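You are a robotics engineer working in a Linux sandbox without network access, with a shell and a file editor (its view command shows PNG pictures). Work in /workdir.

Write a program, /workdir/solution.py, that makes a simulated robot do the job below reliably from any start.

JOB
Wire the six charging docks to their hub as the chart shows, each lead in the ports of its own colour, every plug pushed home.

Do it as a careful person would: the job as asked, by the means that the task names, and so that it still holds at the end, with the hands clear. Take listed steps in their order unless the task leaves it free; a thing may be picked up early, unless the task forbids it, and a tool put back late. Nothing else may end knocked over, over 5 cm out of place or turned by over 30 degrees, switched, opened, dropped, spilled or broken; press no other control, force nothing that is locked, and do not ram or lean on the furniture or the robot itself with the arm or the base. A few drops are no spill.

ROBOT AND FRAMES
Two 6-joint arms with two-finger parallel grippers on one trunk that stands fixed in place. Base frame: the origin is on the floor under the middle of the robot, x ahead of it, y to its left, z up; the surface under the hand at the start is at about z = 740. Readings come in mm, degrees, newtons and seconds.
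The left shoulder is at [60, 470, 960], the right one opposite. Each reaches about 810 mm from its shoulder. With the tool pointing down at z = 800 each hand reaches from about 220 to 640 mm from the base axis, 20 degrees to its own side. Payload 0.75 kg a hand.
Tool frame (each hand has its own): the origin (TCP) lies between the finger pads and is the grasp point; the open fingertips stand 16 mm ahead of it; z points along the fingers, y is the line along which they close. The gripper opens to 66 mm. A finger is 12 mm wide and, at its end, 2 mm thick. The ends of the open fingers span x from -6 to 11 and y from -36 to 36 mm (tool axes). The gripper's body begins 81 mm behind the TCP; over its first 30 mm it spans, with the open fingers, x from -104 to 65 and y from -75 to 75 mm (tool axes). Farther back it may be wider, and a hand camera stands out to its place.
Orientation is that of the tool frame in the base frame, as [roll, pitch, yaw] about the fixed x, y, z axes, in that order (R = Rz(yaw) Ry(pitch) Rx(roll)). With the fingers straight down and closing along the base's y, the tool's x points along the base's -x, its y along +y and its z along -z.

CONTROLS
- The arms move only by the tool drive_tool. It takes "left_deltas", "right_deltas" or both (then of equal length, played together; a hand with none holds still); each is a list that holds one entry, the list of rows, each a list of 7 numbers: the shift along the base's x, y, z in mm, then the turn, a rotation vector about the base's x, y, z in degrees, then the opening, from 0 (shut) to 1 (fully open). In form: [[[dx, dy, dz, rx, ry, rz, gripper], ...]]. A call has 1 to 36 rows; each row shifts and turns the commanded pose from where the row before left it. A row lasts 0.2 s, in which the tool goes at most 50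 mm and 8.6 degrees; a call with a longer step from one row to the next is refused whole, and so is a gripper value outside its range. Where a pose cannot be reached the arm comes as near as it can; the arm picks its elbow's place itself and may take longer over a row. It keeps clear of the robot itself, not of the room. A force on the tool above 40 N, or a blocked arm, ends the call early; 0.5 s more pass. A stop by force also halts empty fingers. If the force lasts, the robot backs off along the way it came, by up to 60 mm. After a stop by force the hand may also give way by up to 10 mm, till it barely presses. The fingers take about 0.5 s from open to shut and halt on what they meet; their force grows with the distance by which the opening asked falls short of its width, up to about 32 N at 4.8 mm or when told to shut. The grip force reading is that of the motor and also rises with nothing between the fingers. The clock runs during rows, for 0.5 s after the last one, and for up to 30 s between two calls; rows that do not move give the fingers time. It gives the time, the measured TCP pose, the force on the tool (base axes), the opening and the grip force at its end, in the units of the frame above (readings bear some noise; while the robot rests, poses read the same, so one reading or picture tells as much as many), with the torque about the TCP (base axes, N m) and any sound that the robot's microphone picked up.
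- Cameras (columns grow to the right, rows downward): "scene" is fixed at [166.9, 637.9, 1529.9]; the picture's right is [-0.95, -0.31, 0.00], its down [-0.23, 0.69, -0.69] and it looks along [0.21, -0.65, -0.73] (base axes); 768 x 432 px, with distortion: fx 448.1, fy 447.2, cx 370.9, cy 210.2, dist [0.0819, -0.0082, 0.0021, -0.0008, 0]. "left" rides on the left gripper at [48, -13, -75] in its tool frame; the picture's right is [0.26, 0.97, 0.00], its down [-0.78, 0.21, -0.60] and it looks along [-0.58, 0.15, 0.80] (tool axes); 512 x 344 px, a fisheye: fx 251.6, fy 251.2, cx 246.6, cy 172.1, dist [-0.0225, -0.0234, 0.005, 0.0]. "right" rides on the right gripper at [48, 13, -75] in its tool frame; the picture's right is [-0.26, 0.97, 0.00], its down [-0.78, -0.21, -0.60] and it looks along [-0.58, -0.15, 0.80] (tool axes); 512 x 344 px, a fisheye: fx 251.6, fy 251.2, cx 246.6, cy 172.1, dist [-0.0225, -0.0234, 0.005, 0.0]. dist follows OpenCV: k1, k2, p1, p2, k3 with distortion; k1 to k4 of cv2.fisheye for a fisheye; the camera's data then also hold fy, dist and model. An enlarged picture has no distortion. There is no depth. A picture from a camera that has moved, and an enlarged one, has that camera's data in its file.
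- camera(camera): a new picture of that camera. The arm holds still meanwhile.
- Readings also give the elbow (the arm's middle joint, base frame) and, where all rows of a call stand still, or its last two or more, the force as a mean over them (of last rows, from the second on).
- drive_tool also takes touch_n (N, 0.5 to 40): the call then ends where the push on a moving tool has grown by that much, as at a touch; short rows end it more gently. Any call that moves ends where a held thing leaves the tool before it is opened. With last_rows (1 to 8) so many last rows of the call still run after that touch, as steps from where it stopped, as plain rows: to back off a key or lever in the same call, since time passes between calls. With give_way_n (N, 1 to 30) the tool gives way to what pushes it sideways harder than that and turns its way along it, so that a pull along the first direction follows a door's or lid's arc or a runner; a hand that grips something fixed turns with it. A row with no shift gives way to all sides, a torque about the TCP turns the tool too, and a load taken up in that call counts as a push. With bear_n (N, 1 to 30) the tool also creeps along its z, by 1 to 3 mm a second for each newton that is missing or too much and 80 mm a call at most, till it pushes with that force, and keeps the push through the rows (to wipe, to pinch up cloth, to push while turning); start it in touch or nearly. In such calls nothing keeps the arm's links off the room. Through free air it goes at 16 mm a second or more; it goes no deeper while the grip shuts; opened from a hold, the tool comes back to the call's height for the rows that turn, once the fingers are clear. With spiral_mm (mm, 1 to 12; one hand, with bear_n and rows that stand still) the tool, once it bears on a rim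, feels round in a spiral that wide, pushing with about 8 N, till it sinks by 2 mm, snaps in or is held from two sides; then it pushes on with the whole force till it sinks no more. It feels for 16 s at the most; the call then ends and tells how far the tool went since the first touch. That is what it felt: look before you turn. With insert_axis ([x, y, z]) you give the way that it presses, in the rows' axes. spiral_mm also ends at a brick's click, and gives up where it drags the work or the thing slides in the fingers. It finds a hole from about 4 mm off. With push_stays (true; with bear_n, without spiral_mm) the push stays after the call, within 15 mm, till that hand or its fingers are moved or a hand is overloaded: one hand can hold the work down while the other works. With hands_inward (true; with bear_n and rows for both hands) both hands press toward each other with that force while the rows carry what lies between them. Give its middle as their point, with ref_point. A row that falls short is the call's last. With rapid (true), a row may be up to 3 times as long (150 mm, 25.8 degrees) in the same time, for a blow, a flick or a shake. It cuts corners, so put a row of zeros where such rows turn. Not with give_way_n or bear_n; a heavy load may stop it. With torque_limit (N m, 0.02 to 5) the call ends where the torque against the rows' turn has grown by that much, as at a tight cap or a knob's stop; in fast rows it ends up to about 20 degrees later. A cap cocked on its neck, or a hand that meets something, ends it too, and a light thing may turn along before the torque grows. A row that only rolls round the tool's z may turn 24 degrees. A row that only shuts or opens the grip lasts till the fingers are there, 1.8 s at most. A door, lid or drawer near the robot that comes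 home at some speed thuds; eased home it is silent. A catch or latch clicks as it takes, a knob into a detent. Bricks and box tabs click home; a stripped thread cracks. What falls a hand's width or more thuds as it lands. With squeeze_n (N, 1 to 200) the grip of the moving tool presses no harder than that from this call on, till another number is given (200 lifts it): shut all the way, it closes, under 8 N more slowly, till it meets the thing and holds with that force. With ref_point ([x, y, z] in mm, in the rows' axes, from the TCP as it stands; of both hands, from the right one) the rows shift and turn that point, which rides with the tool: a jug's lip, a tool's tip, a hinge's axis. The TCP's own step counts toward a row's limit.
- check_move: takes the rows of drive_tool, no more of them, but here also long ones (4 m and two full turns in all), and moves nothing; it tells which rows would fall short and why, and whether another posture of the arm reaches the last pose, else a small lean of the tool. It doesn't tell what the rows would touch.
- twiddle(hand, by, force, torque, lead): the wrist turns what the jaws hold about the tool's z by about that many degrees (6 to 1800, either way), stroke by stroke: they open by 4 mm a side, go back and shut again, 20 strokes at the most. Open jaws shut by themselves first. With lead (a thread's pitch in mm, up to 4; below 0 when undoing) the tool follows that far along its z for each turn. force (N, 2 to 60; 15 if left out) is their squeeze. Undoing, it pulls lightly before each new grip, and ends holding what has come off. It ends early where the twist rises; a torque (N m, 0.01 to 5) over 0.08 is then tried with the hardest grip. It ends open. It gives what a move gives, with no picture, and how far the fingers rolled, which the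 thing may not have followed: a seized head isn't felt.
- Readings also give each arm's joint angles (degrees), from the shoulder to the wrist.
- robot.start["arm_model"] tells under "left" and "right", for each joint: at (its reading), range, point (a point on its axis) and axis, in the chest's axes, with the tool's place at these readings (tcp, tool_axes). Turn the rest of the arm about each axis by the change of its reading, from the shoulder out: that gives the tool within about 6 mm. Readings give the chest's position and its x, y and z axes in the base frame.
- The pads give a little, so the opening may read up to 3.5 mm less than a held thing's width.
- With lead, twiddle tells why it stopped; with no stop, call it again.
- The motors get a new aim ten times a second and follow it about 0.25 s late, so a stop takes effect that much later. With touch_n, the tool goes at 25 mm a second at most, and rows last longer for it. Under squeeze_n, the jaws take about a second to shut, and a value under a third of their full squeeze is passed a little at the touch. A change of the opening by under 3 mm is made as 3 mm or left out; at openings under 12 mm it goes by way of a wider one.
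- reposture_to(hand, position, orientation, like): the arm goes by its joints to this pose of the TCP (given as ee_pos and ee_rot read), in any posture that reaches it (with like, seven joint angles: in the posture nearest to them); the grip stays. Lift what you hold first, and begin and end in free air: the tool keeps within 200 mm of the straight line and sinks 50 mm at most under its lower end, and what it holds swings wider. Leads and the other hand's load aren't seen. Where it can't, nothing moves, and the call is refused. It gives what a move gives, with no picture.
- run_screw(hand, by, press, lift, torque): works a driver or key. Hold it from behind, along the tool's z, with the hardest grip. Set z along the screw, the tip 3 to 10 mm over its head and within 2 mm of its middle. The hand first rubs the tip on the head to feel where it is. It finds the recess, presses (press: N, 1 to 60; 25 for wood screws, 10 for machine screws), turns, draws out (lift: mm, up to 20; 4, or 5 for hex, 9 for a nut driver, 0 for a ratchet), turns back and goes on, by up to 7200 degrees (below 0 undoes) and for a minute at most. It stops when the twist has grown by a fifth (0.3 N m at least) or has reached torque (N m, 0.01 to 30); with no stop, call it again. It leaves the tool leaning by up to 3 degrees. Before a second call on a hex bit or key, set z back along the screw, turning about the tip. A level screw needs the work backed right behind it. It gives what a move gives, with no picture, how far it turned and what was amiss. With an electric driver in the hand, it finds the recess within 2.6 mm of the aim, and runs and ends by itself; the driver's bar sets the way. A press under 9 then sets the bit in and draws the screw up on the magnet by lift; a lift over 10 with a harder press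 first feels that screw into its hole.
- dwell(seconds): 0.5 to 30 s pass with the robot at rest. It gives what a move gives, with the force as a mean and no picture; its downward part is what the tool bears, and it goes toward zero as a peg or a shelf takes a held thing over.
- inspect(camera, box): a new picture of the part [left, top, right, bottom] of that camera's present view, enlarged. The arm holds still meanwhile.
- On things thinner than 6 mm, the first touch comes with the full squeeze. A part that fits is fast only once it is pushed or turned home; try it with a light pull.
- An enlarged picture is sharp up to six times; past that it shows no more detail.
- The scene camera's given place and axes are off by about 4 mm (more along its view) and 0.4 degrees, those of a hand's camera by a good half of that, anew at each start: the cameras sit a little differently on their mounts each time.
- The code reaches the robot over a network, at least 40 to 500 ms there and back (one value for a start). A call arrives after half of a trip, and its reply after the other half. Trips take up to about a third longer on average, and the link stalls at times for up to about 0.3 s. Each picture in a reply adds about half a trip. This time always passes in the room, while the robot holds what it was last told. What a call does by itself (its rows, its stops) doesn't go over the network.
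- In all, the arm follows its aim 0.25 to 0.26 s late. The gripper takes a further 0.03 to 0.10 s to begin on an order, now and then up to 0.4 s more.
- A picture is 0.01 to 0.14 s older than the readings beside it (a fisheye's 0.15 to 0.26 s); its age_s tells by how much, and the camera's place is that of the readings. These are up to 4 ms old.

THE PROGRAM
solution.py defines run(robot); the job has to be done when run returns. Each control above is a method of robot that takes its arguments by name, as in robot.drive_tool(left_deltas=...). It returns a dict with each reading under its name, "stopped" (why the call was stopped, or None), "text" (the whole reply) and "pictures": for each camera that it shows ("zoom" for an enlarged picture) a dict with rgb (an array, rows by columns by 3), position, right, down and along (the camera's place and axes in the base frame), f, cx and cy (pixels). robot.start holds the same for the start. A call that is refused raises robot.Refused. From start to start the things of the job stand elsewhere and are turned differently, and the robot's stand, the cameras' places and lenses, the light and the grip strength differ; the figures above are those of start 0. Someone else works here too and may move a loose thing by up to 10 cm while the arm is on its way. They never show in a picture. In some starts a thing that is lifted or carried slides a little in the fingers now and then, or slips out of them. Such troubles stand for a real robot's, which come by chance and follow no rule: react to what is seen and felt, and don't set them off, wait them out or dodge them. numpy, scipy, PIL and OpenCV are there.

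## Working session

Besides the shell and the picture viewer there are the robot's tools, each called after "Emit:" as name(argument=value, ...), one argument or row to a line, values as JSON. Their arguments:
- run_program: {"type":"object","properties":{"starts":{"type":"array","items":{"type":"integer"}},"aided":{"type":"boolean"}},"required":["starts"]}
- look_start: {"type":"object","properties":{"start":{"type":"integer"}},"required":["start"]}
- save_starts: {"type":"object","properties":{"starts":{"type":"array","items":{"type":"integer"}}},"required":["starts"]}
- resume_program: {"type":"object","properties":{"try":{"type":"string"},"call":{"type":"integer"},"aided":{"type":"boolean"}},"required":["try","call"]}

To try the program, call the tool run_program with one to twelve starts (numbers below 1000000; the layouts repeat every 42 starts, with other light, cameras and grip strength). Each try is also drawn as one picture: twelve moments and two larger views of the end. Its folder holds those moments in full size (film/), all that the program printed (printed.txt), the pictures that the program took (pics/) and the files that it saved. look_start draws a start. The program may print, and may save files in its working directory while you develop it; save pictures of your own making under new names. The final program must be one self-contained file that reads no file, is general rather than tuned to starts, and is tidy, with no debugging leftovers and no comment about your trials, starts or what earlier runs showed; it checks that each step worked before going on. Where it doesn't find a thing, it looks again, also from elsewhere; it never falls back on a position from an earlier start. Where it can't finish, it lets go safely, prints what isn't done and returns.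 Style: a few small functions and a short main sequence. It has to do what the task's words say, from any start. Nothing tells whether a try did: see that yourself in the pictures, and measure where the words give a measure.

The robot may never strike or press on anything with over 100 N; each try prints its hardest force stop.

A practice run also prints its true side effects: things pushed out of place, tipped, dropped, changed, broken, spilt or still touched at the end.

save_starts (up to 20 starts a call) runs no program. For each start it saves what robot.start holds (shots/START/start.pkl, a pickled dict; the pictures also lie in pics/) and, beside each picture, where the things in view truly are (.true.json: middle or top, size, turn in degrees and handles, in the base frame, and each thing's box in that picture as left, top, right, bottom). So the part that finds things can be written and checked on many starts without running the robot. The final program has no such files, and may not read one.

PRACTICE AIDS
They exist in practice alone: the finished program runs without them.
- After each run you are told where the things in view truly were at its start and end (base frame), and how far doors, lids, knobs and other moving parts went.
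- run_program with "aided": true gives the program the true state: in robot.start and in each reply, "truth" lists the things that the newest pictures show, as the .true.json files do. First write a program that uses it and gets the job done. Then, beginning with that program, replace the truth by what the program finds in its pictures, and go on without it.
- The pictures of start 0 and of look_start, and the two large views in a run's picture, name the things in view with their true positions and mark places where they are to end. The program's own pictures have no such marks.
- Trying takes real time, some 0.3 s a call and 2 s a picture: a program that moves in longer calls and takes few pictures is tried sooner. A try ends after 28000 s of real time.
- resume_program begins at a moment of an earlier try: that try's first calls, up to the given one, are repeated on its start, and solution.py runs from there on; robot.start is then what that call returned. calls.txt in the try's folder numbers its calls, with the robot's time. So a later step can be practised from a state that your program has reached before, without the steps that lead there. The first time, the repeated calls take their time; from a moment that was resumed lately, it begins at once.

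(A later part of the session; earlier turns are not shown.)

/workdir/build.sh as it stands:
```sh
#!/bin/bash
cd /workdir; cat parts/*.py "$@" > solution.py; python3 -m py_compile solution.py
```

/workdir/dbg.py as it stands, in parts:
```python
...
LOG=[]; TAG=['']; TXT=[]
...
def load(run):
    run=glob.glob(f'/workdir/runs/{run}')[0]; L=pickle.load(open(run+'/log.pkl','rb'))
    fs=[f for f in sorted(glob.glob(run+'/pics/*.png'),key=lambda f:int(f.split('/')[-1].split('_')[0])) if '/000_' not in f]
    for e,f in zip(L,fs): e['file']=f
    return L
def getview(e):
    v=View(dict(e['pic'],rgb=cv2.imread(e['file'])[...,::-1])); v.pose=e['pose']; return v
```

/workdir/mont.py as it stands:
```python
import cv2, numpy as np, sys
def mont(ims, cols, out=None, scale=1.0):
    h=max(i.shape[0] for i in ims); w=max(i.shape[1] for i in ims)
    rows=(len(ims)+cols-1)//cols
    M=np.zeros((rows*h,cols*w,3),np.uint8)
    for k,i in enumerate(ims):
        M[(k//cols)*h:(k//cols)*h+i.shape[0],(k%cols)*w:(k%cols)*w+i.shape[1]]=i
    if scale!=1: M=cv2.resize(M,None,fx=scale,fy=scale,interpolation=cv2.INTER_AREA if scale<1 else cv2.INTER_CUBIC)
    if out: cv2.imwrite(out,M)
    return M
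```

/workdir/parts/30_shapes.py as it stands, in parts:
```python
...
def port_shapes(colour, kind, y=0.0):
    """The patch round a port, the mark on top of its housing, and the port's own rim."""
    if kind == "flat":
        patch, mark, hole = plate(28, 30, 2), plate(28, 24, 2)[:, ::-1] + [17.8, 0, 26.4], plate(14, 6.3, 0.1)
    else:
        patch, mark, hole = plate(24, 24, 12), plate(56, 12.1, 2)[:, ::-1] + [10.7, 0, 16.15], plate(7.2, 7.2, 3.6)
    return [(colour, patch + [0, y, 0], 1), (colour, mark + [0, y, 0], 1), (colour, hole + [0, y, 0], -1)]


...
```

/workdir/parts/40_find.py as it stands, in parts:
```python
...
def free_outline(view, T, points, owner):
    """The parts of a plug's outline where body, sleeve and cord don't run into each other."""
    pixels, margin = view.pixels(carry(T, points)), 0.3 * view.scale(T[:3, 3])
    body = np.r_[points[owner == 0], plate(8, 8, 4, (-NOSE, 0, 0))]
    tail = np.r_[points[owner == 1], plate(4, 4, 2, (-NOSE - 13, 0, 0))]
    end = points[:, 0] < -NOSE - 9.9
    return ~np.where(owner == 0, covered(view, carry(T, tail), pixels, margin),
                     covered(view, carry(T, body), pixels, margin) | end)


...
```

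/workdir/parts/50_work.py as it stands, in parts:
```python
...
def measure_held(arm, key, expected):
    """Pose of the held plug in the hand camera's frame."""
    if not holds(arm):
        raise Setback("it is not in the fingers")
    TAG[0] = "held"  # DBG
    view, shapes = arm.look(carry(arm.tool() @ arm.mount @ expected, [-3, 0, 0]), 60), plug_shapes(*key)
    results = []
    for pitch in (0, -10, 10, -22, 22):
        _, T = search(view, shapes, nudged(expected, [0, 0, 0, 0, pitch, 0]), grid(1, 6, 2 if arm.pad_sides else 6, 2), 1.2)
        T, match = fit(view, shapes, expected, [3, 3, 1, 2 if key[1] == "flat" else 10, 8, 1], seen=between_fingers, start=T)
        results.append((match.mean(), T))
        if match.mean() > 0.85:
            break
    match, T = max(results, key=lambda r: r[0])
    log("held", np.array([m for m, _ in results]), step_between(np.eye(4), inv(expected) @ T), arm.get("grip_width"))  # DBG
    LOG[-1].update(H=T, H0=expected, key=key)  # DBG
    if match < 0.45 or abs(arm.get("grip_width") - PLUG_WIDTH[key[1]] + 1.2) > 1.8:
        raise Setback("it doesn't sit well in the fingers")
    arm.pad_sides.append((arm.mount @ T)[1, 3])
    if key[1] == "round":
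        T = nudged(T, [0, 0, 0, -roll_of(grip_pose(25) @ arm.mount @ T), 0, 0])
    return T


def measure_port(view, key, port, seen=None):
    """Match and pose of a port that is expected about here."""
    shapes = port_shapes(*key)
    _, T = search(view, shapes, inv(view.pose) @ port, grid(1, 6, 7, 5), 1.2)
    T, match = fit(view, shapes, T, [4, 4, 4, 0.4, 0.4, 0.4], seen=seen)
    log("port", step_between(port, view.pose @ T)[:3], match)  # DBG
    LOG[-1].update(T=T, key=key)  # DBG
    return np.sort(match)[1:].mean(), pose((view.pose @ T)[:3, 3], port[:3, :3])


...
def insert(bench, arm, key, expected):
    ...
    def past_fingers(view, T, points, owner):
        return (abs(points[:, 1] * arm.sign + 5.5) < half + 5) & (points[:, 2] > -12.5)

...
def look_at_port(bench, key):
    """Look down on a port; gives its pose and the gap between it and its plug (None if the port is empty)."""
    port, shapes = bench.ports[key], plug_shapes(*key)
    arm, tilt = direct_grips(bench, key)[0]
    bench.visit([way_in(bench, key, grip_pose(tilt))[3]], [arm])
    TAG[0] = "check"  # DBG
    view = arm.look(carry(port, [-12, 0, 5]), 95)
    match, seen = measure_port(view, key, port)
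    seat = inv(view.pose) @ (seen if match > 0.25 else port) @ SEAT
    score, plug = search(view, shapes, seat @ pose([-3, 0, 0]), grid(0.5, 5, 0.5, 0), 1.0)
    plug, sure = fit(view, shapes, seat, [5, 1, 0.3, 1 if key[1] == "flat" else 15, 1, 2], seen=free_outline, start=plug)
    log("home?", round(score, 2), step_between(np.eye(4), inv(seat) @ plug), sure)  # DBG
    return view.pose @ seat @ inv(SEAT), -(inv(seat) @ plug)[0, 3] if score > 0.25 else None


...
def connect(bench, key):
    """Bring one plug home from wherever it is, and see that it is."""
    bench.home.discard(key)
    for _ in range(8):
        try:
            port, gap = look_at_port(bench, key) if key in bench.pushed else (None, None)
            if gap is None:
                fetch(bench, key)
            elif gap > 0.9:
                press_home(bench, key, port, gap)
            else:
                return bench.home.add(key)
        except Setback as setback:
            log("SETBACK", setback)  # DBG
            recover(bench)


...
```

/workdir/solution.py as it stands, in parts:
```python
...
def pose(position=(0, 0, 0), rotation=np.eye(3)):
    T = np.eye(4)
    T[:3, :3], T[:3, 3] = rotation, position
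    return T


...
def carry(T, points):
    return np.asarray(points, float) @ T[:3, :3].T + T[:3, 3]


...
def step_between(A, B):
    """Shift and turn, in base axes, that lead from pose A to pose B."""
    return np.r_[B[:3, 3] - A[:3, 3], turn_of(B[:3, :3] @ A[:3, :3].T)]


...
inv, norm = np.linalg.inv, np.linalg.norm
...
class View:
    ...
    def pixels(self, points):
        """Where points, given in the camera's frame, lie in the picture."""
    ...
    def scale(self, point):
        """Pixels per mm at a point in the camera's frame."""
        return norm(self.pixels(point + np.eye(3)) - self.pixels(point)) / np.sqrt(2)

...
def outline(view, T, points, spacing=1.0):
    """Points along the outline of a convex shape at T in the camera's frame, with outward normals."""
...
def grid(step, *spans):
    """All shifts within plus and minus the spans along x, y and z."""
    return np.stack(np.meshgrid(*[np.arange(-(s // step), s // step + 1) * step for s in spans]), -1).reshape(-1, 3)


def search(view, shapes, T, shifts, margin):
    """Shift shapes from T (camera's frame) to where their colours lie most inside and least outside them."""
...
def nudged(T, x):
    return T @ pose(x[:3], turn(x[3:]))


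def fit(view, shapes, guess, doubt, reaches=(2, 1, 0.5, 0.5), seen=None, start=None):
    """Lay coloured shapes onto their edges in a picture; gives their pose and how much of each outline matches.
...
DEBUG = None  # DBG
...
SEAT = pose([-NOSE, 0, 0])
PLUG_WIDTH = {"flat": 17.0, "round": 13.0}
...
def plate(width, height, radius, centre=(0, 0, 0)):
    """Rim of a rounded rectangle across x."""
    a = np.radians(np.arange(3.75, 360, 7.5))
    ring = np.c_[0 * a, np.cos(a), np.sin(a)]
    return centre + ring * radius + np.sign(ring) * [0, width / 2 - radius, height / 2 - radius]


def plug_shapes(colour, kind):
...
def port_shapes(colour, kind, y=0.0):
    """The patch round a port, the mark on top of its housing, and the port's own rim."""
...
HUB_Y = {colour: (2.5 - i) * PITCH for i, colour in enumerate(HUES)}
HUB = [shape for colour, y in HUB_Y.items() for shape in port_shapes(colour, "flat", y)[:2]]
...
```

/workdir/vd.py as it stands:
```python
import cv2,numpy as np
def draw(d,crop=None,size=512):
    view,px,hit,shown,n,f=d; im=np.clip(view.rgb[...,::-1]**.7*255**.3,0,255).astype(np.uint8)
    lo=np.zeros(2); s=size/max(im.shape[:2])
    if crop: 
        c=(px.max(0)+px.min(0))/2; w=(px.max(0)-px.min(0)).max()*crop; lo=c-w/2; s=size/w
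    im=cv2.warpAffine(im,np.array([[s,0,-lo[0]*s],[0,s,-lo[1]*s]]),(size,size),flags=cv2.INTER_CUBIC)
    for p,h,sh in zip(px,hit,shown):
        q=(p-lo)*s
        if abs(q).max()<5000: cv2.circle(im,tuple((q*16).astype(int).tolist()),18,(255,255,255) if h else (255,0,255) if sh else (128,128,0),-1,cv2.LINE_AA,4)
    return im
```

View /workdir/v/a.png

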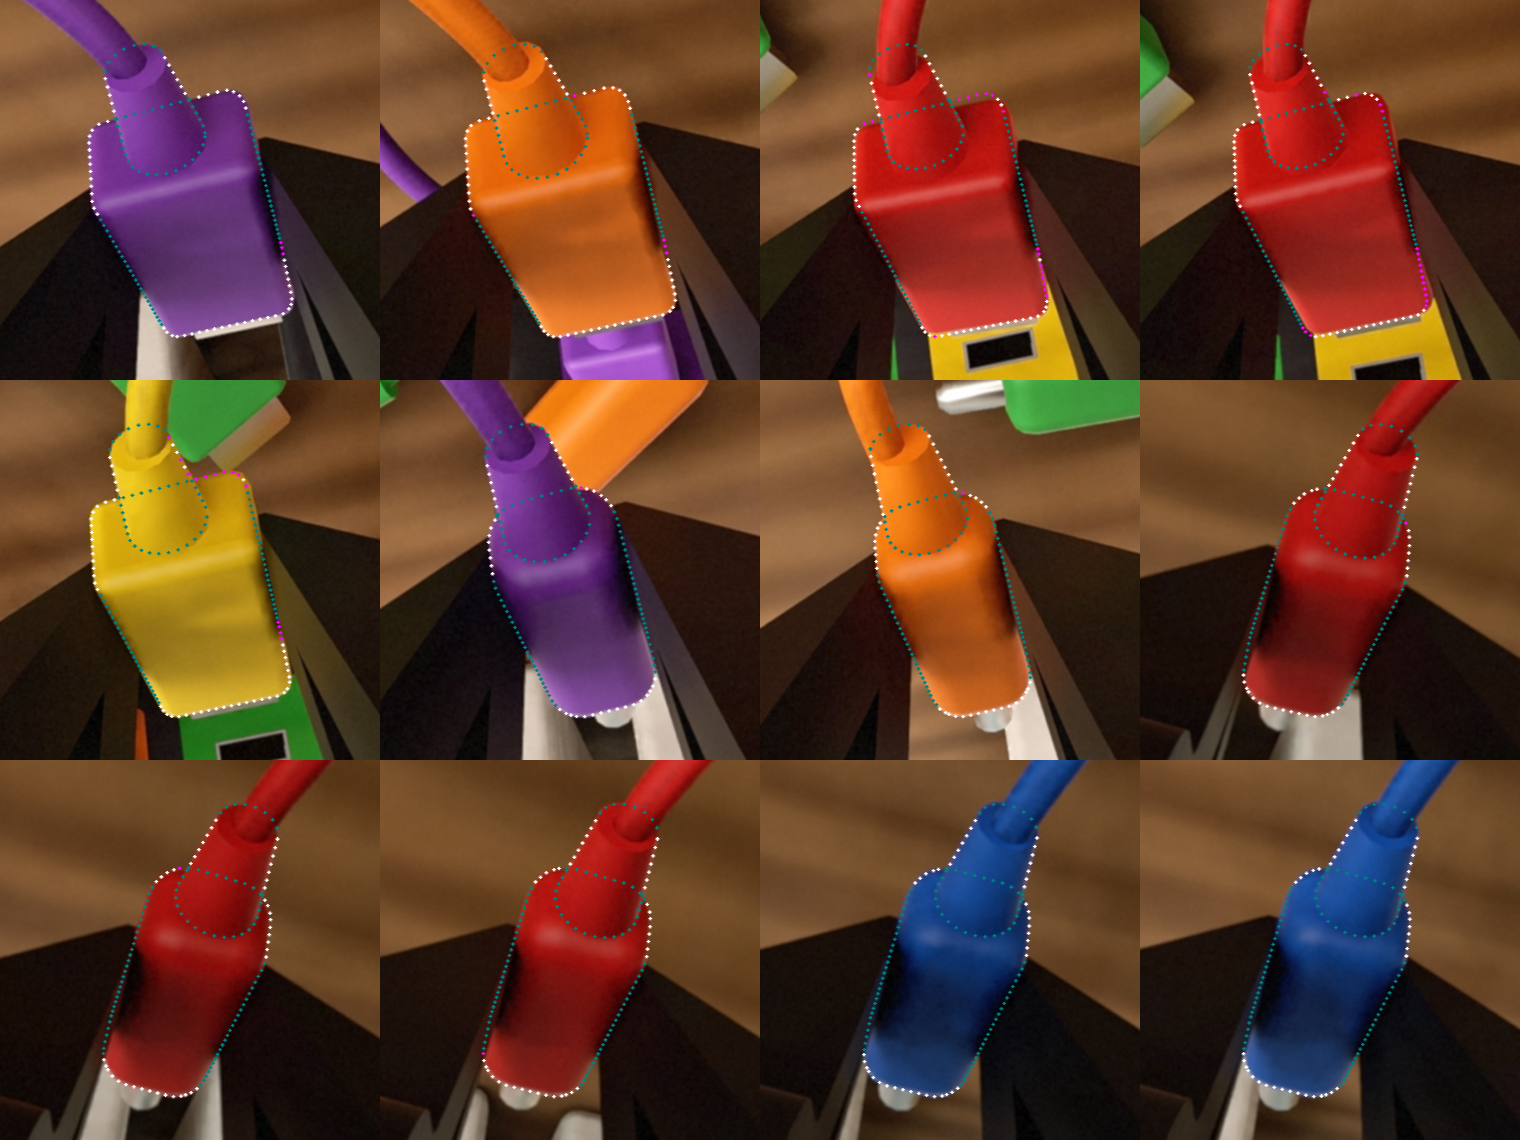

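```bash
cd /workdir && sed -i 's/    end = points\[:, 0\] < -NOSE - 9.9$/    end = (points[:, 0] < -NOSE - 9.9) \& (abs(points[:, 1]) < 1.8)/' parts/40_find.py && sed -i 's/expected, \[3, 3, 1, 2 if/expected, [3, 3, 2, 2 if/' parts/50_work.py && ./build.sh dbg.py && python3 t7.py && python3 t6.py && cat > t8.py <<'EOF'
import solution as S, time
from solution import *
from vd import draw
from mont import mont
L=load('016_start0'); ims=[]; ports=L[0]['ports']
for i in (29,36,101,111,141,151,158,275):
    e=L[i]; v=getview(e); key=e['key']; sign=1 if e['cam']=='left' else -1; half=PLUG_WIDTH[key[1]]/2
    S.LOG[:]=[{}]; S.DEBUG=[]
    measure_port(v,key,ports[key],lambda view,T,points,owner:(abs(points[:, 1] * sign + 5.5) < half + 5) & (points[:, 2] > -12.5)); print(i,TXT[-1])
    ims.append(draw(S.DEBUG[-1],None,380))
class B: pass
for i in (30,37,104,112,142,152,306,307,308,309,310,311,312,313,314,315):
    e=L[i]; v=getview(e); key=e['key']; a=B(); a.look=lambda *x:v; b=B(); b.ports=ports; b.visit=lambda *x:0; b.hub=L[0]['hub']
    S.direct_grips=lambda *x:[(a,25)]; S.DEBUG=[]
    _,gap=look_at_port(b,key); print(i,key,gap and round(gap,2),TXT[-1],TXT[-2][9:])
    if i in (30,112,142,308,310,311,313,314): ims.append(draw(S.DEBUG[-1],1.6,380))
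mont(ims,4,'v/a.png',1)
EOF
python3 t8.py
```

```text
28 [0] held [0.93] [-1.87  2.31  1.45 -0.17 -0.3   0.78] 15.9
    tip err new [1.2  0.33 0.6 ] old [0.94 0.38 0.68] prior [ 3.05 -2.26 -0.96]
35 [0] held [0.92] [-0.87  0.06  1.07  0.05  0.42  0.71] 15.9
    tip err new [ 1.84  0.03 -0.58] old [ 1.78 -0.06 -0.58] prior [ 2.73 -0.28 -1.49]
100 [0] held [0.92] [ 0.98 -0.04  2.75  1.25 -0.04  0.12] 16.2
    tip err new [-0.59  0.5  -1.17] old [-1.87  0.73 -0.41] prior [-1.6   0.48 -3.93]
102 [0] held [0.9] [ 0.84 -0.24  2.66 -0.15 -2.07  0.54] 15.9
    tip err new [-0.75  0.44 -0.56] old [-2.15  0.61 -0.03] prior [-1.6   0.48 -3.93]
110 [0] held [0.71 0.76 0.71 0.7  0.16] [-1.12 -0.19  1.49 -0.3  -0.79 -0.29] 15.9
    tip err new [-2.66  0.6   1.51] old [-1.45  0.43  1.02] prior [-1.57  0.88 -0.29]
140 [0] held [0.95] [ 1.09 -0.23 -0.22 -2.25 -0.92 -0.28] 11.9
    tip err new [ 0.23 -0.42 -0.69] old [ 1.8  -0.46 -1.47] prior [-0.86 -0.08 -0.77]
150 [0] held [0.93] [ 0.99 -0.1  -0.23 -1.45 -0.33 -0.31] 11.9
    tip err new [-0.51 -0.08 -0.3 ] old [-0.63 -0.28 -0.22] prior [-1.5   0.11 -0.17]
157 [0] held [0.98] [0.76 1.16 0.07 0.32 0.58 0.13] 11.9
159 [0] held [0.96] [ 0.86  1.3  -0.02  2.74  0.06 -0.02] 11.9
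161 [0] held [0.94] [ 0.8   1.26  0.11  1.58  0.26 -0.01] 11.9
274 [0] held [0.97] [ 1.32  0.56  0.02  1.27 -1.13 -0.01] 11.9
276 [0] held [0.97] [ 1.34  0.59  0.04  1.64 -1.08 -0.05] 11.9
25 [-1] lying purple flat [0.39 0.29 0.73 0.54 0.47 0.35 0.64 0.32 0.22 0.17] [ 355.31 -250.94  746.15] [ -3.36  -2.11 108.97] 0.2
39 [-1] lying green flat [0.36 0.21 0.54 0.22 0.42 0.28 0.45 0.29 0.33 0.21] [ 456.75 -209.8   745.69] [-16.43  -2.77 102.74] 0.2
45 [-1] lying green flat [0.32 0.21 0.52 0.4  0.39 0.3  0.43 0.26 0.19 0.19] [ 458.55 -210.38  745.12] [  2.5   -1.95 102.52] 0.2
52 [-1] lying green flat [0.42 0.23 0.53 0.21 0.24 0.29 0.45 0.34 0.43 0.28] [ 457.13 -209.13  745.72] [  2.77  -1.24 102.05] 0.2
64 [-1] lying green flat [0.34 0.22 0.68 0.43 0.58 0.53 0.86 0.34] [ 475.85 -111.74  746.69] [-16.67   2.63  18.31] 0.1
77 [-1] lying blue flat [0.27 0.26 0.98 0.65] [409.19  -7.15 743.67] [  6.05   3.04 -21.71] 0.1
107 [-1] lying yellow flat [0.4  0.27 0.92 0.58] [315.76 -70.64 745.47] [ -0.26  -0.69 -90.55] 0.1
137 [-1] lying purple round [0.95 0.6  0.23 0.18] [ 441.52 -425.81  744.07] [  4.44  -0.49 -76.36] 0.1
144 [-1] lying orange round [0.96 0.61 0.44 0.22] [ 492.47 -385.37  746.39] [-10.23  -2.48 -54.4 ] 0.1
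248 [-1] lying yellow round [ 0.24  0.17  0.14  0.1  -0.01  0.08  0.18 -0.    0.02 -0.01] [469.36 -83.49 744.45] [ -0.66   0.9  179.32] 0.2
250 [-1] lying yellow round [0.97 0.38 0.33 0.2 ] [326.3  143.07 743.65] [-3.78 -1.2  99.37] 0.1
271 [-1] lying blue round [0.88 0.38 0.28 0.21] [443.85 283.81 743.07] [-10.72   1.44  78.09] 0.1
29 [0] port [ 0.52 -0.49  0.4 ] [0.41 0.   1.  ]
36 [0] port [-2.4  -0.34  1.03] [0.41 0.   0.55]
101 [0] port [ 2.51 -1.15 -0.25] [0.41 0.66 0.68]
111 [0] port [ 3.54 -1.29 -0.69] [0.61 0.57 0.5 ]
141 [0] port [ 0.96  0.33 -0.33] [0.52 0.37 1.  ]
151 [0] port [ 2.23  0.2  -1.12] [0.6 0.7 1. ]
158 [0] port [ 2.37 -0.69 -0.41] [0.5  0.61 0.83]
275 [0] port [1.1  0.03 0.74] [0.48 0.57 1.  ]
30 ('purple', 'flat') -1.21 [0] home? 0.51 [ 1.21 -0.12  0.06  0.38  0.25  0.25] [0.52 0.89] [-0.8  -0.05  1.88] [0.81 0.74 0.  ]
37 ('orange', 'flat') -0.22 [0] home? 0.68 [ 0.22 -0.35 -0.35 -0.85  0.95  0.59] [0.93 0.95] [-1.09  0.03  1.76] [0.68 0.73 0.  ]
104 ('red', 'flat') -0.04 [0] home? 0.52 [ 0.04 -0.18 -0.13 -0.88 -0.22 -0.01] [0.53 0.95] [-1.45 -0.16  1.24] [0.7  0.75 0.  ]
112 ('yellow', 'flat') -0.49 [0] home? 0.55 [ 0.49 -0.22 -0.04  0.14  0.36  0.03] [0.5  0.65] [-1.18 -0.37  1.54] [0.62 0.74 0.  ]
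142 ('purple', 'round') -0.1 [0] home? 0.64 [ 0.1   0.01 -0.01 -1.61  0.04  0.13] [0.67 0.86] [1.28 0.75 0.02] [0.79 1.   0.  ]
152 ('orange', 'round') 0.35 [0] home? 0.74 [-0.35 -0.31 -0.1   1.05  0.58  1.03] [0.93 0.95] [ 2.22 -0.06 -0.88] [0.69 1.   0.  ]
306 ('blue', 'flat') None [0] home? 0.03 [-8.82  0.39 -0.03 -0.01  0.06  0.25] [0.14 0.  ] [-1.52  0.39  2.11] [1.   0.75 1.  ]
307 ('red', 'flat') -0.28 [0] home? 0.49 [ 0.28 -0.32 -0.13 -0.73 -0.21  1.21] [0.51 0.95] [-1.08  3.01 -0.74] [0.71 0.74 0.  ]
308 ('yellow', 'flat') -0.11 [0] home? 0.48 [ 0.11  0.79 -0.23 -0.04  0.94 -1.83] [0.52 0.89] [-1.79 -1.49  1.42] [0.62 0.74 0.  ]
309 ('green', 'flat') None [0] home? 0.07 [-6.05 -0.24 -0.02 -0.02  0.02 -0.  ] [0.14 0.  ] [-2.02 -1.9   1.03] [1.   0.74 1.  ]
310 ('orange', 'flat') -0.21 [0] home? 0.56 [ 0.21 -0.68 -0.39 -1.04  0.92  1.67] [0.98 0.95] [-1.32 -2.74  1.53] [0.64 0.74 0.  ]
311 ('purple', 'flat') None [0] home? 0.24 [-1.25 -0.7  -0.03 -0.25 -0.03  2.79] [0.4  0.65] [-1.37 -3.02  1.63] [0.8  0.74 0.  ]
312 ('green', 'round') None [0] home? 0.06 [-4.96  0.15 -0.02 -3.21  0.04  0.13] [0.09 0.  ] [ 0.22 -3.27  0.02] [1.   1.   0.65]
313 ('orange', 'round') 0.32 [0] home? 0.74 [-0.32 -0.25 -0.12  0.47  0.63  0.7 ] [0.92 0.95] [ 0.89 -4.64 -1.13] [0.71 1.   0.  ]
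314 ('purple', 'round') 0.85 [0] home? 0.65 [-0.85  0.2  -0.02 -1.62  0.02  0.12] [0.64 0.91] [ 0.91  6.25 -1.9 ] [0.8 1.  0. ]
315 ('yellow', 'round') None [0] home? 0.06 [-5.9   0.24 -0.02 -2.19  0.03  0.19] [0.06 0.  ] [ 2.05 -5.29 -2.05] [1. 1. 1.]
```

View /workdir/v/a.png

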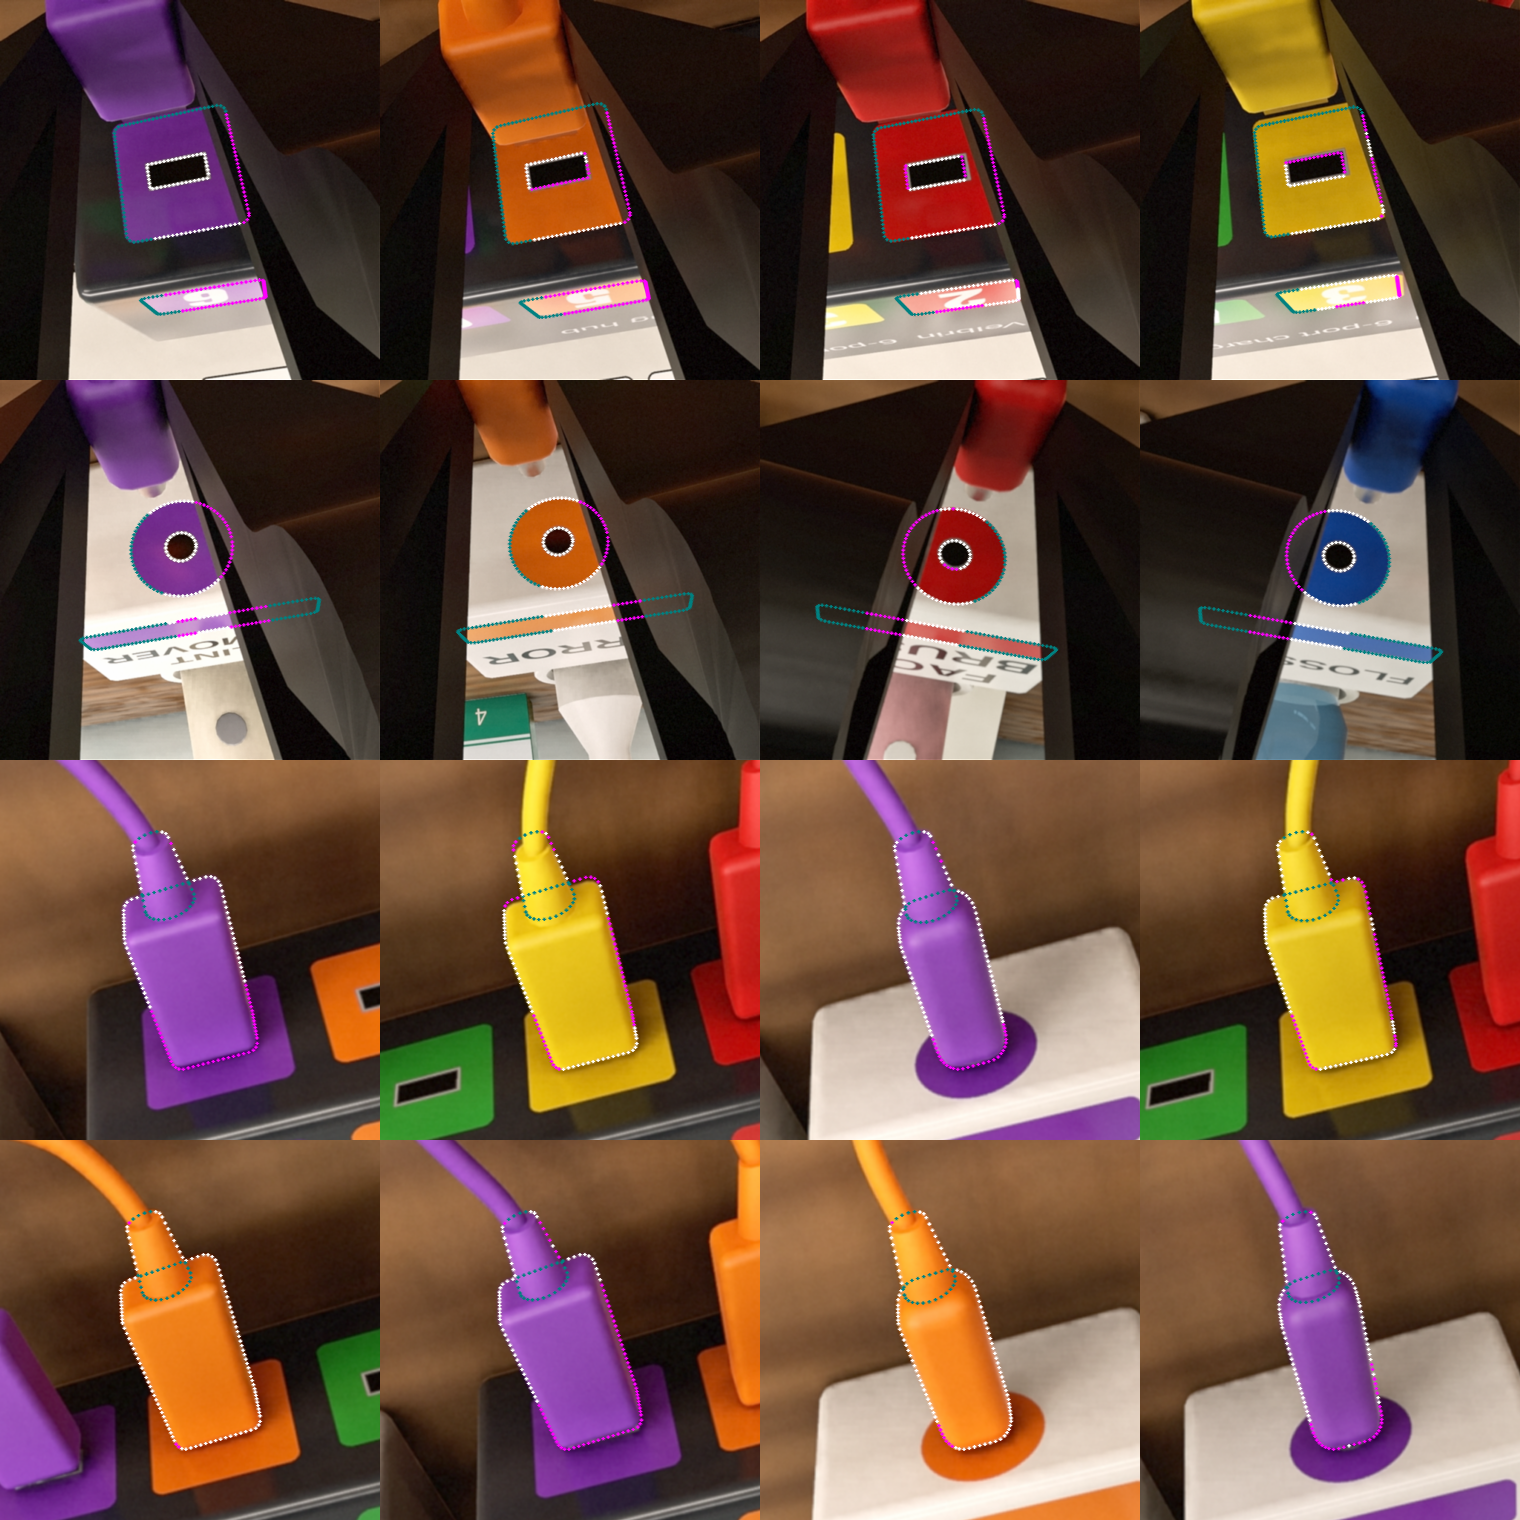

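```bash
cd /workdir && sed -i 's/arm.sign + 5.5) < half + 5)/arm.sign - 5.5) < half + 5)/' parts/50_work.py && sed -i 's/sign + 5.5/sign - 5.5/' t8.py && ./build.sh dbg.py && python3 t8.py | head -8 && cat > t9.py <<'EOF'
import solution as S, time
from solution import *
from vd import draw
from mont import mont
L=load('016_start0'); ims=[]; ports=L[0]['ports']
for i in (30,37,104,112,142,152,306,307,308,309,310,311,312,313,314,315):
    e=L[i]; v=getview(e); key=e['key']; S.DEBUG=[]
    shapes=port_shapes(*key) if key[1]=='round' else HUB
    port=ports[key] if key[1]=='round' else L[0]['hub']
    _, T = search(v, shapes, inv(v.pose) @ port, grid(1, 6, 7, 5), 1.2)
    T, match = fit(v, shapes, T, [4, 4, 4, 1.5,1.5,1.5]); d=S.DEBUG[-1]
    seat=T@inv(port)@ports[key]@SEAT; sh=plug_shapes(*key)
    score, plug = search(v, sh, seat @ pose([-3, 0, 0]), grid(0.5, 5, 1, 0), 1.0)
    plug, sure = fit(v, sh, seat, [5, 1, 0.3, 1 if key[1] == "flat" else 15, 1, 3], seen=free_outline, start=plug)
    print(i,key,step_between(port,v.pose@T),round(score,2),step_between(np.eye(4),inv(seat)@plug),sure)
    if i in (30,112,142,308,311,314): ims.append(draw(d,None,500))
mont(ims,3,'v/a.png',1)
EOF
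python3 t9.py
```

```text
29 [0] port [ 0.59 -0.79  0.38] [1.  0.  0.9]
36 [0] port [-2.36 -0.13  1.02] [0.98 0.   0.65]
101 [0] port [ 1.06 -0.76  0.37] [1.   0.71 0.78]
111 [0] port [ 2.73 -1.24 -0.45] [1.   0.88 0.5 ]
141 [0] port [ 0.98  0.36 -0.32] [0.98 0.76 1.  ]
151 [0] port [ 2.38  0.2  -1.16] [1. 1. 1.]
158 [0] port [ 1.04 -0.78 -0.02] [0.98 1.   1.  ]
275 [0] port [1.17 0.09 0.7 ] [0.96 1.   1.  ]
30 ('purple', 'flat') [ 0.17 -0.32  0.71 -0.34  0.39 -0.22] 0.53 [0.81 0.02 0.1  0.67 0.28 0.5 ] [0.52 0.89]
37 ('orange', 'flat') [-0.24 -0.21  0.97  0.05 -0.13  0.08] 0.69 [-0.22 -0.17 -0.18 -0.34  0.33  0.62] [0.94 0.95]
104 ('red', 'flat') [-0.67 -0.39  0.46 -0.04  0.59  0.  ] 0.51 [-0.44  0.02 -0.14 -0.89 -0.2   0.05] [0.54 0.95]
112 ('yellow', 'flat') [ 0.08 -0.67  0.34  0.23 -0.11  0.29] 0.62 [ 0.19 -0.76 -0.02 -0.3  -0.01 -2.33] [0.36 0.75]
142 ('purple', 'round') [ 1.25  0.75  0.03 -0.12  0.46 -0.2 ] 0.64 [ 0.03 -0.03 -0.01 -1.72  0.04  0.28] [0.66 0.86]
152 ('orange', 'round') [ 2.27 -0.06 -0.93 -0.27  0.16 -0.4 ] 0.73 [-0.4  -0.42 -0.09  1.3   0.49  1.44] [0.93 0.95]
306 ('blue', 'flat') [-0.05  0.45  1.5   0.2   0.04  0.69] 0.03 [-8.89  0.15 -0.04  0.02  0.07  0.02] [0.14 0.  ]
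307 ('red', 'flat') [ 0.51  2.71 -1.77  0.03 -0.87  0.55] 0.49 [-0.09 -0.02 -0.04 -0.35 -0.16  0.61] [0.51 0.95]
308 ('yellow', 'flat') [-0.23 -1.86  0.13 -0.06 -0.54  0.08] 0.52 [-0.5   0.84 -0.06 -0.15  0.18 -2.16] [0.54 0.89]
309 ('green', 'flat') [-0.57 -2.21 -0.29 -0.17 -0.61 -0.04] 0.08 [-6.39 -0.14 -0.02  0.01  0.02 -0.3 ] [0.14 0.  ]
310 ('orange', 'flat') [-0.14 -3.08  0.16 -0.26 -0.64  0.11] 0.67 [-0.44 -0.45 -0.11 -0.12  0.2   1.78] [0.99 0.95]
311 ('purple', 'flat') [ 0.35 -3.35  0.22 -0.28 -0.45 -0.37] 0.39 [-1.74 -0.73 -0.02 -0.1   0.3   3.1 ] [0.44 0.8 ]
312 ('green', 'round') [ 0.24 -3.27 -0.   -0.05  0.41 -0.37] 0.07 [-5.03 -0.01 -0.01 -1.9   0.02  0.08] [0.05 0.  ]
313 ('orange', 'round') [ 0.92 -4.64 -1.16 -0.05  0.26 -0.74] 0.73 [-0.37 -0.44 -0.1   0.18  0.53  1.42] [0.92 0.95]
314 ('purple', 'round') [ 0.9   6.26 -1.9  -0.43  0.6   0.03] 0.65 [-0.93  0.21 -0.04 -0.92  0.01  0.1 ] [0.61 0.91]
315 ('yellow', 'round') [ 2.03 -5.29 -2.03 -0.19 -0.37  0.31] 0.06 [-6.07  0.   -0.02  0.72  0.03 -0.03] [0.05 0.  ]
```

View /workdir/v/a.png

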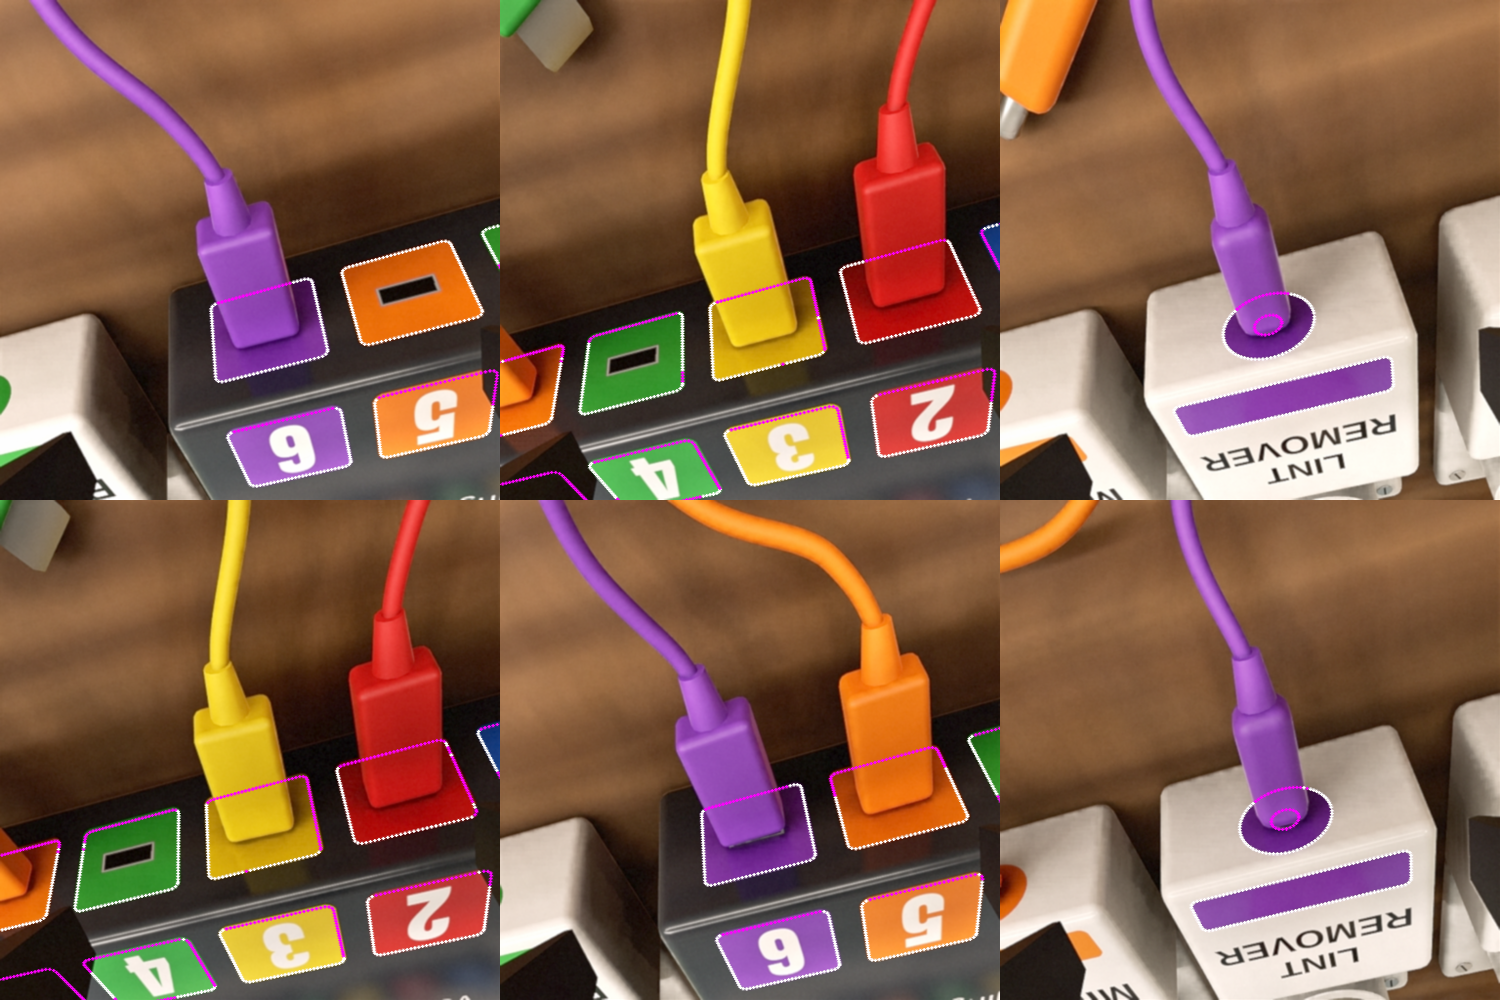

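```bash
cd /workdir && cat > t10.py <<'EOF'
import solution as S
from solution import *
L=load('016_start0'); hub=L[0]['hub']
def dist(px,pts):
    h=cv2.convexHull(px.astype(np.float32),returnPoints=False)[:,0]; A=px[h]; B=np.roll(A,-1,0); e=B-A; n=e[:,::-1]*[1,-1]/(norm(e,axis=1,keepdims=True)+1e-12)
    return ((pts[:,None]-A)*n).sum(2).max(1)
def shapes(d):
    pw,ph,lw,ld,lx,lz,hw,hh,hz=d
    return [s+[0,y,0] for y in HUB_Y.values() for s in (plate(pw,ph,2),plate(lw,ld,2)[:,::-1]+[lx,0,lz],plate(hw,hh,.1)+[0,0,hz])]
ALL=[s for c,y in HUB_Y.items() for s in port_shapes(c,'flat',y)]
obs=[]
for i in (1,2,4,5,7,8,9,10,11,30,37,104,306,309,310):
    v=getview(L[i]); S.DEBUG=[]
    _,T=search(v,HUB,inv(v.pose)@hub,grid(3,21,21,15),3)
    T,m=fit(v,ALL,T,[10,10,10,3,3,3],(4,2,1,1))
    if m.mean()<.15: print('skip',i); continue
    _,px,hit,shown,n,f=S.DEBUG[-1]; own=np.concatenate([[k]*len(outline(v,T,s[1])[0]) for k,s in enumerate(ALL)])
    if len(own)!=len(px): print('len',i); continue
    ok=norm(f-px,axis=1)<1.*v.scale(T[:3,3])
    obs.append((v,T,[f[ok&(own==k)] for k in range(18)],v.scale(T[:3,3])))
d0=np.array([28,30,28,24,17.8,26.4,14,6.3,0])
def res(x):
    sh=shapes(x[:9]); out=[]
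    for j,(v,T,fs,sc) in enumerate(obs):
        P=nudged(T,x[9+6*j:15+6*j])
        out+=[dist(v.pixels(carry(P,s)),f)/sc/.2 for s,f in zip(sh,fs) if len(f)]
    return np.concatenate(out)
r=least_squares(res,np.r_[d0,np.zeros(6*len(obs))],loss='soft_l1',max_nfev=12); print(len(obs),r.x[:9],np.sqrt(np.mean(r.fun**2))*.2)
print(r.x[9:].reshape(-1,6).mean(0))
EOF
time python3 t10.py
```

```text
15 [28.23 30.23 28.44 25.21 17.93 26.39 13.6   5.96  0.1 ] 0.14747512665485182
[ 0.33 -0.02 -0.3  -0.    0.4  -0.11]
real	0m25.305s
user	0m27.127s
sys	0m0.324s
```

```bash
cd /workdir && sed -i 's/plate(28, 30, 2), plate(28, 24, 2)\[:, ::-1\] + \[17.8, 0, 26.4\], plate(14, 6.3, 0.1)/plate(28.2, 30.2, 2), plate(28.3, 25.2, 2)[:, ::-1] + [17.9, 0, 26.4], plate(13.7, 6, 0.1)/' parts/30_shapes.py && sed -i 's/\[4, 4, 4, 0.4, 0.4, 0.4\], seen=seen/[4, 4, 4, 0.6, 0.6, 0.6], seen=seen/; s/grid(0.5, 5, 0.5, 0), 1.0)/grid(0.5, 5, 1.5, 0), 1.0)/; s/if score > 0.25 else None/if score > 0.2 else None/; s/else 15, 1, 2\], seen=free_outline/else 15, 1, 3], seen=free_outline/; s/elif gap > 0.9/elif gap > 0.8/' parts/50_work.py && ./build.sh dbg.py && python3 t8.py | cut -c1-150
```

```text
29 [0] port [ 0.58 -0.69  0.28] [1.   0.   0.85]
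36 [0] port [-3.07  0.14  1.16] [0.96 0.   0.49]
101 [0] port [ 1.53 -0.74  0.1 ] [1.   0.76 0.9 ]
111 [0] port [ 1.18 -0.84 -0.07] [1.   0.88 0.15]
141 [0] port [ 0.99  0.35 -0.32] [0.98 0.76 1.  ]
151 [0] port [ 2.35  0.2  -1.14] [1. 1. 1.]
158 [0] port [ 1.   -0.79  0.  ] [0.98 1.   1.  ]
275 [0] port [1.15 0.09 0.71] [0.96 1.   1.  ]
30 ('purple', 'flat') -0.96 [0] home? 0.52 [ 0.96 -0.14  0.12  0.69  0.29  0.31] [0.52 0.89] [-0.04 -0.16  0.84] [0.81 1.   0.  ]
37 ('orange', 'flat') -0.01 [0] home? 0.68 [ 0.01 -0.34 -0.12 -0.22  0.16  0.7 ] [0.94 0.95] [-0.35 -0.06  0.75] [0.68 1.   0.  ]
104 ('red', 'flat') 0.19 [0] home? 0.53 [-0.19 -0.13 -0.12 -0.79 -0.14  0.16] [0.54 0.9 ] [-0.77 -0.27  0.32] [0.71 1.   0.  ]
112 ('yellow', 'flat') -0.73 [0] home? 0.61 [ 0.73 -0.29 -0.06  0.23  0.67  0.1 ] [0.55 0.74] [-0.47 -0.47  0.5 ] [0.62 1.   0.  ]
142 ('purple', 'round') -0.11 [0] home? 0.64 [ 0.11  0.02 -0.01 -1.62  0.04  0.14] [0.67 0.86] [1.27 0.75 0.02] [0.79 1.   0.  ]
152 ('orange', 'round') 0.35 [0] home? 0.74 [-0.35 -0.32 -0.1   1.05  0.57  1.04] [0.93 0.95] [ 2.22 -0.06 -0.88] [0.69 1.   0.  ]
306 ('blue', 'flat') None [0] home? 0.06 [-8.84  0.37 -0.03  0.01  0.06  0.41] [0.14 0.  ] [-0.53  0.48  1.26] [1.   1.   0.97]
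307 ('red', 'flat') -0.02 [0] home? 0.49 [ 0.02 -0.35 -0.09 -0.16 -0.31  1.23] [0.52 0.95] [-0.36  2.96 -1.59] [0.71 1.   0.  ]
308 ('yellow', 'flat') -0.06 [0] home? 0.51 [ 0.06  0.66 -0.13 -0.2   0.29 -2.1 ] [0.53 0.89] [-1.1  -1.61  0.46] [0.62 1.   0.  ]
309 ('green', 'flat') None [0] home? 0.08 [-6.   -0.23 -0.02 -0.03  0.02  0.11] [0.14 0.  ] [-1.24 -2.02 -0.04] [1.   1.   0.97]
310 ('orange', 'flat') 0.04 [0] home? 0.66 [-0.04 -0.67 -0.15 -0.47  0.04  1.82] [0.99 0.95] [-0.56 -2.87  0.48] [0.63 1.   0.  ]
311 ('purple', 'flat') 1.42 [0] home? 0.6 [-1.42 -0.78 -0.02 -0.14  0.26  2.73] [0.42 0.8 ] [-0.65 -3.14  0.64] [0.79 1.   0.  ]
312 ('green', 'round') None [0] home? 0.06 [-4.6  -0.02 -0.01 -5.36  0.03  0.26] [0.07 0.  ] [ 0.23 -3.27  0.01] [1.   1.   0.65]
313 ('orange', 'round') 0.31 [0] home? 0.74 [-0.31 -0.25 -0.12  0.45  0.63  0.71] [0.92 0.95] [ 0.88 -4.63 -1.13] [0.71 1.   0.  ]
314 ('purple', 'round') 0.83 [0] home? 0.65 [-0.83  0.2  -0.02 -1.57  0.02  0.14] [0.62 0.91] [ 0.91  6.25 -1.89] [0.8 1.  0. ]
315 ('yellow', 'round') None [0] home? 0.06 [-5.91 -0.04 -0.02 -1.18  0.03  0.  ] [0.06 0.  ] [ 2.04 -5.29 -2.04] [1. 1. 1.]
```

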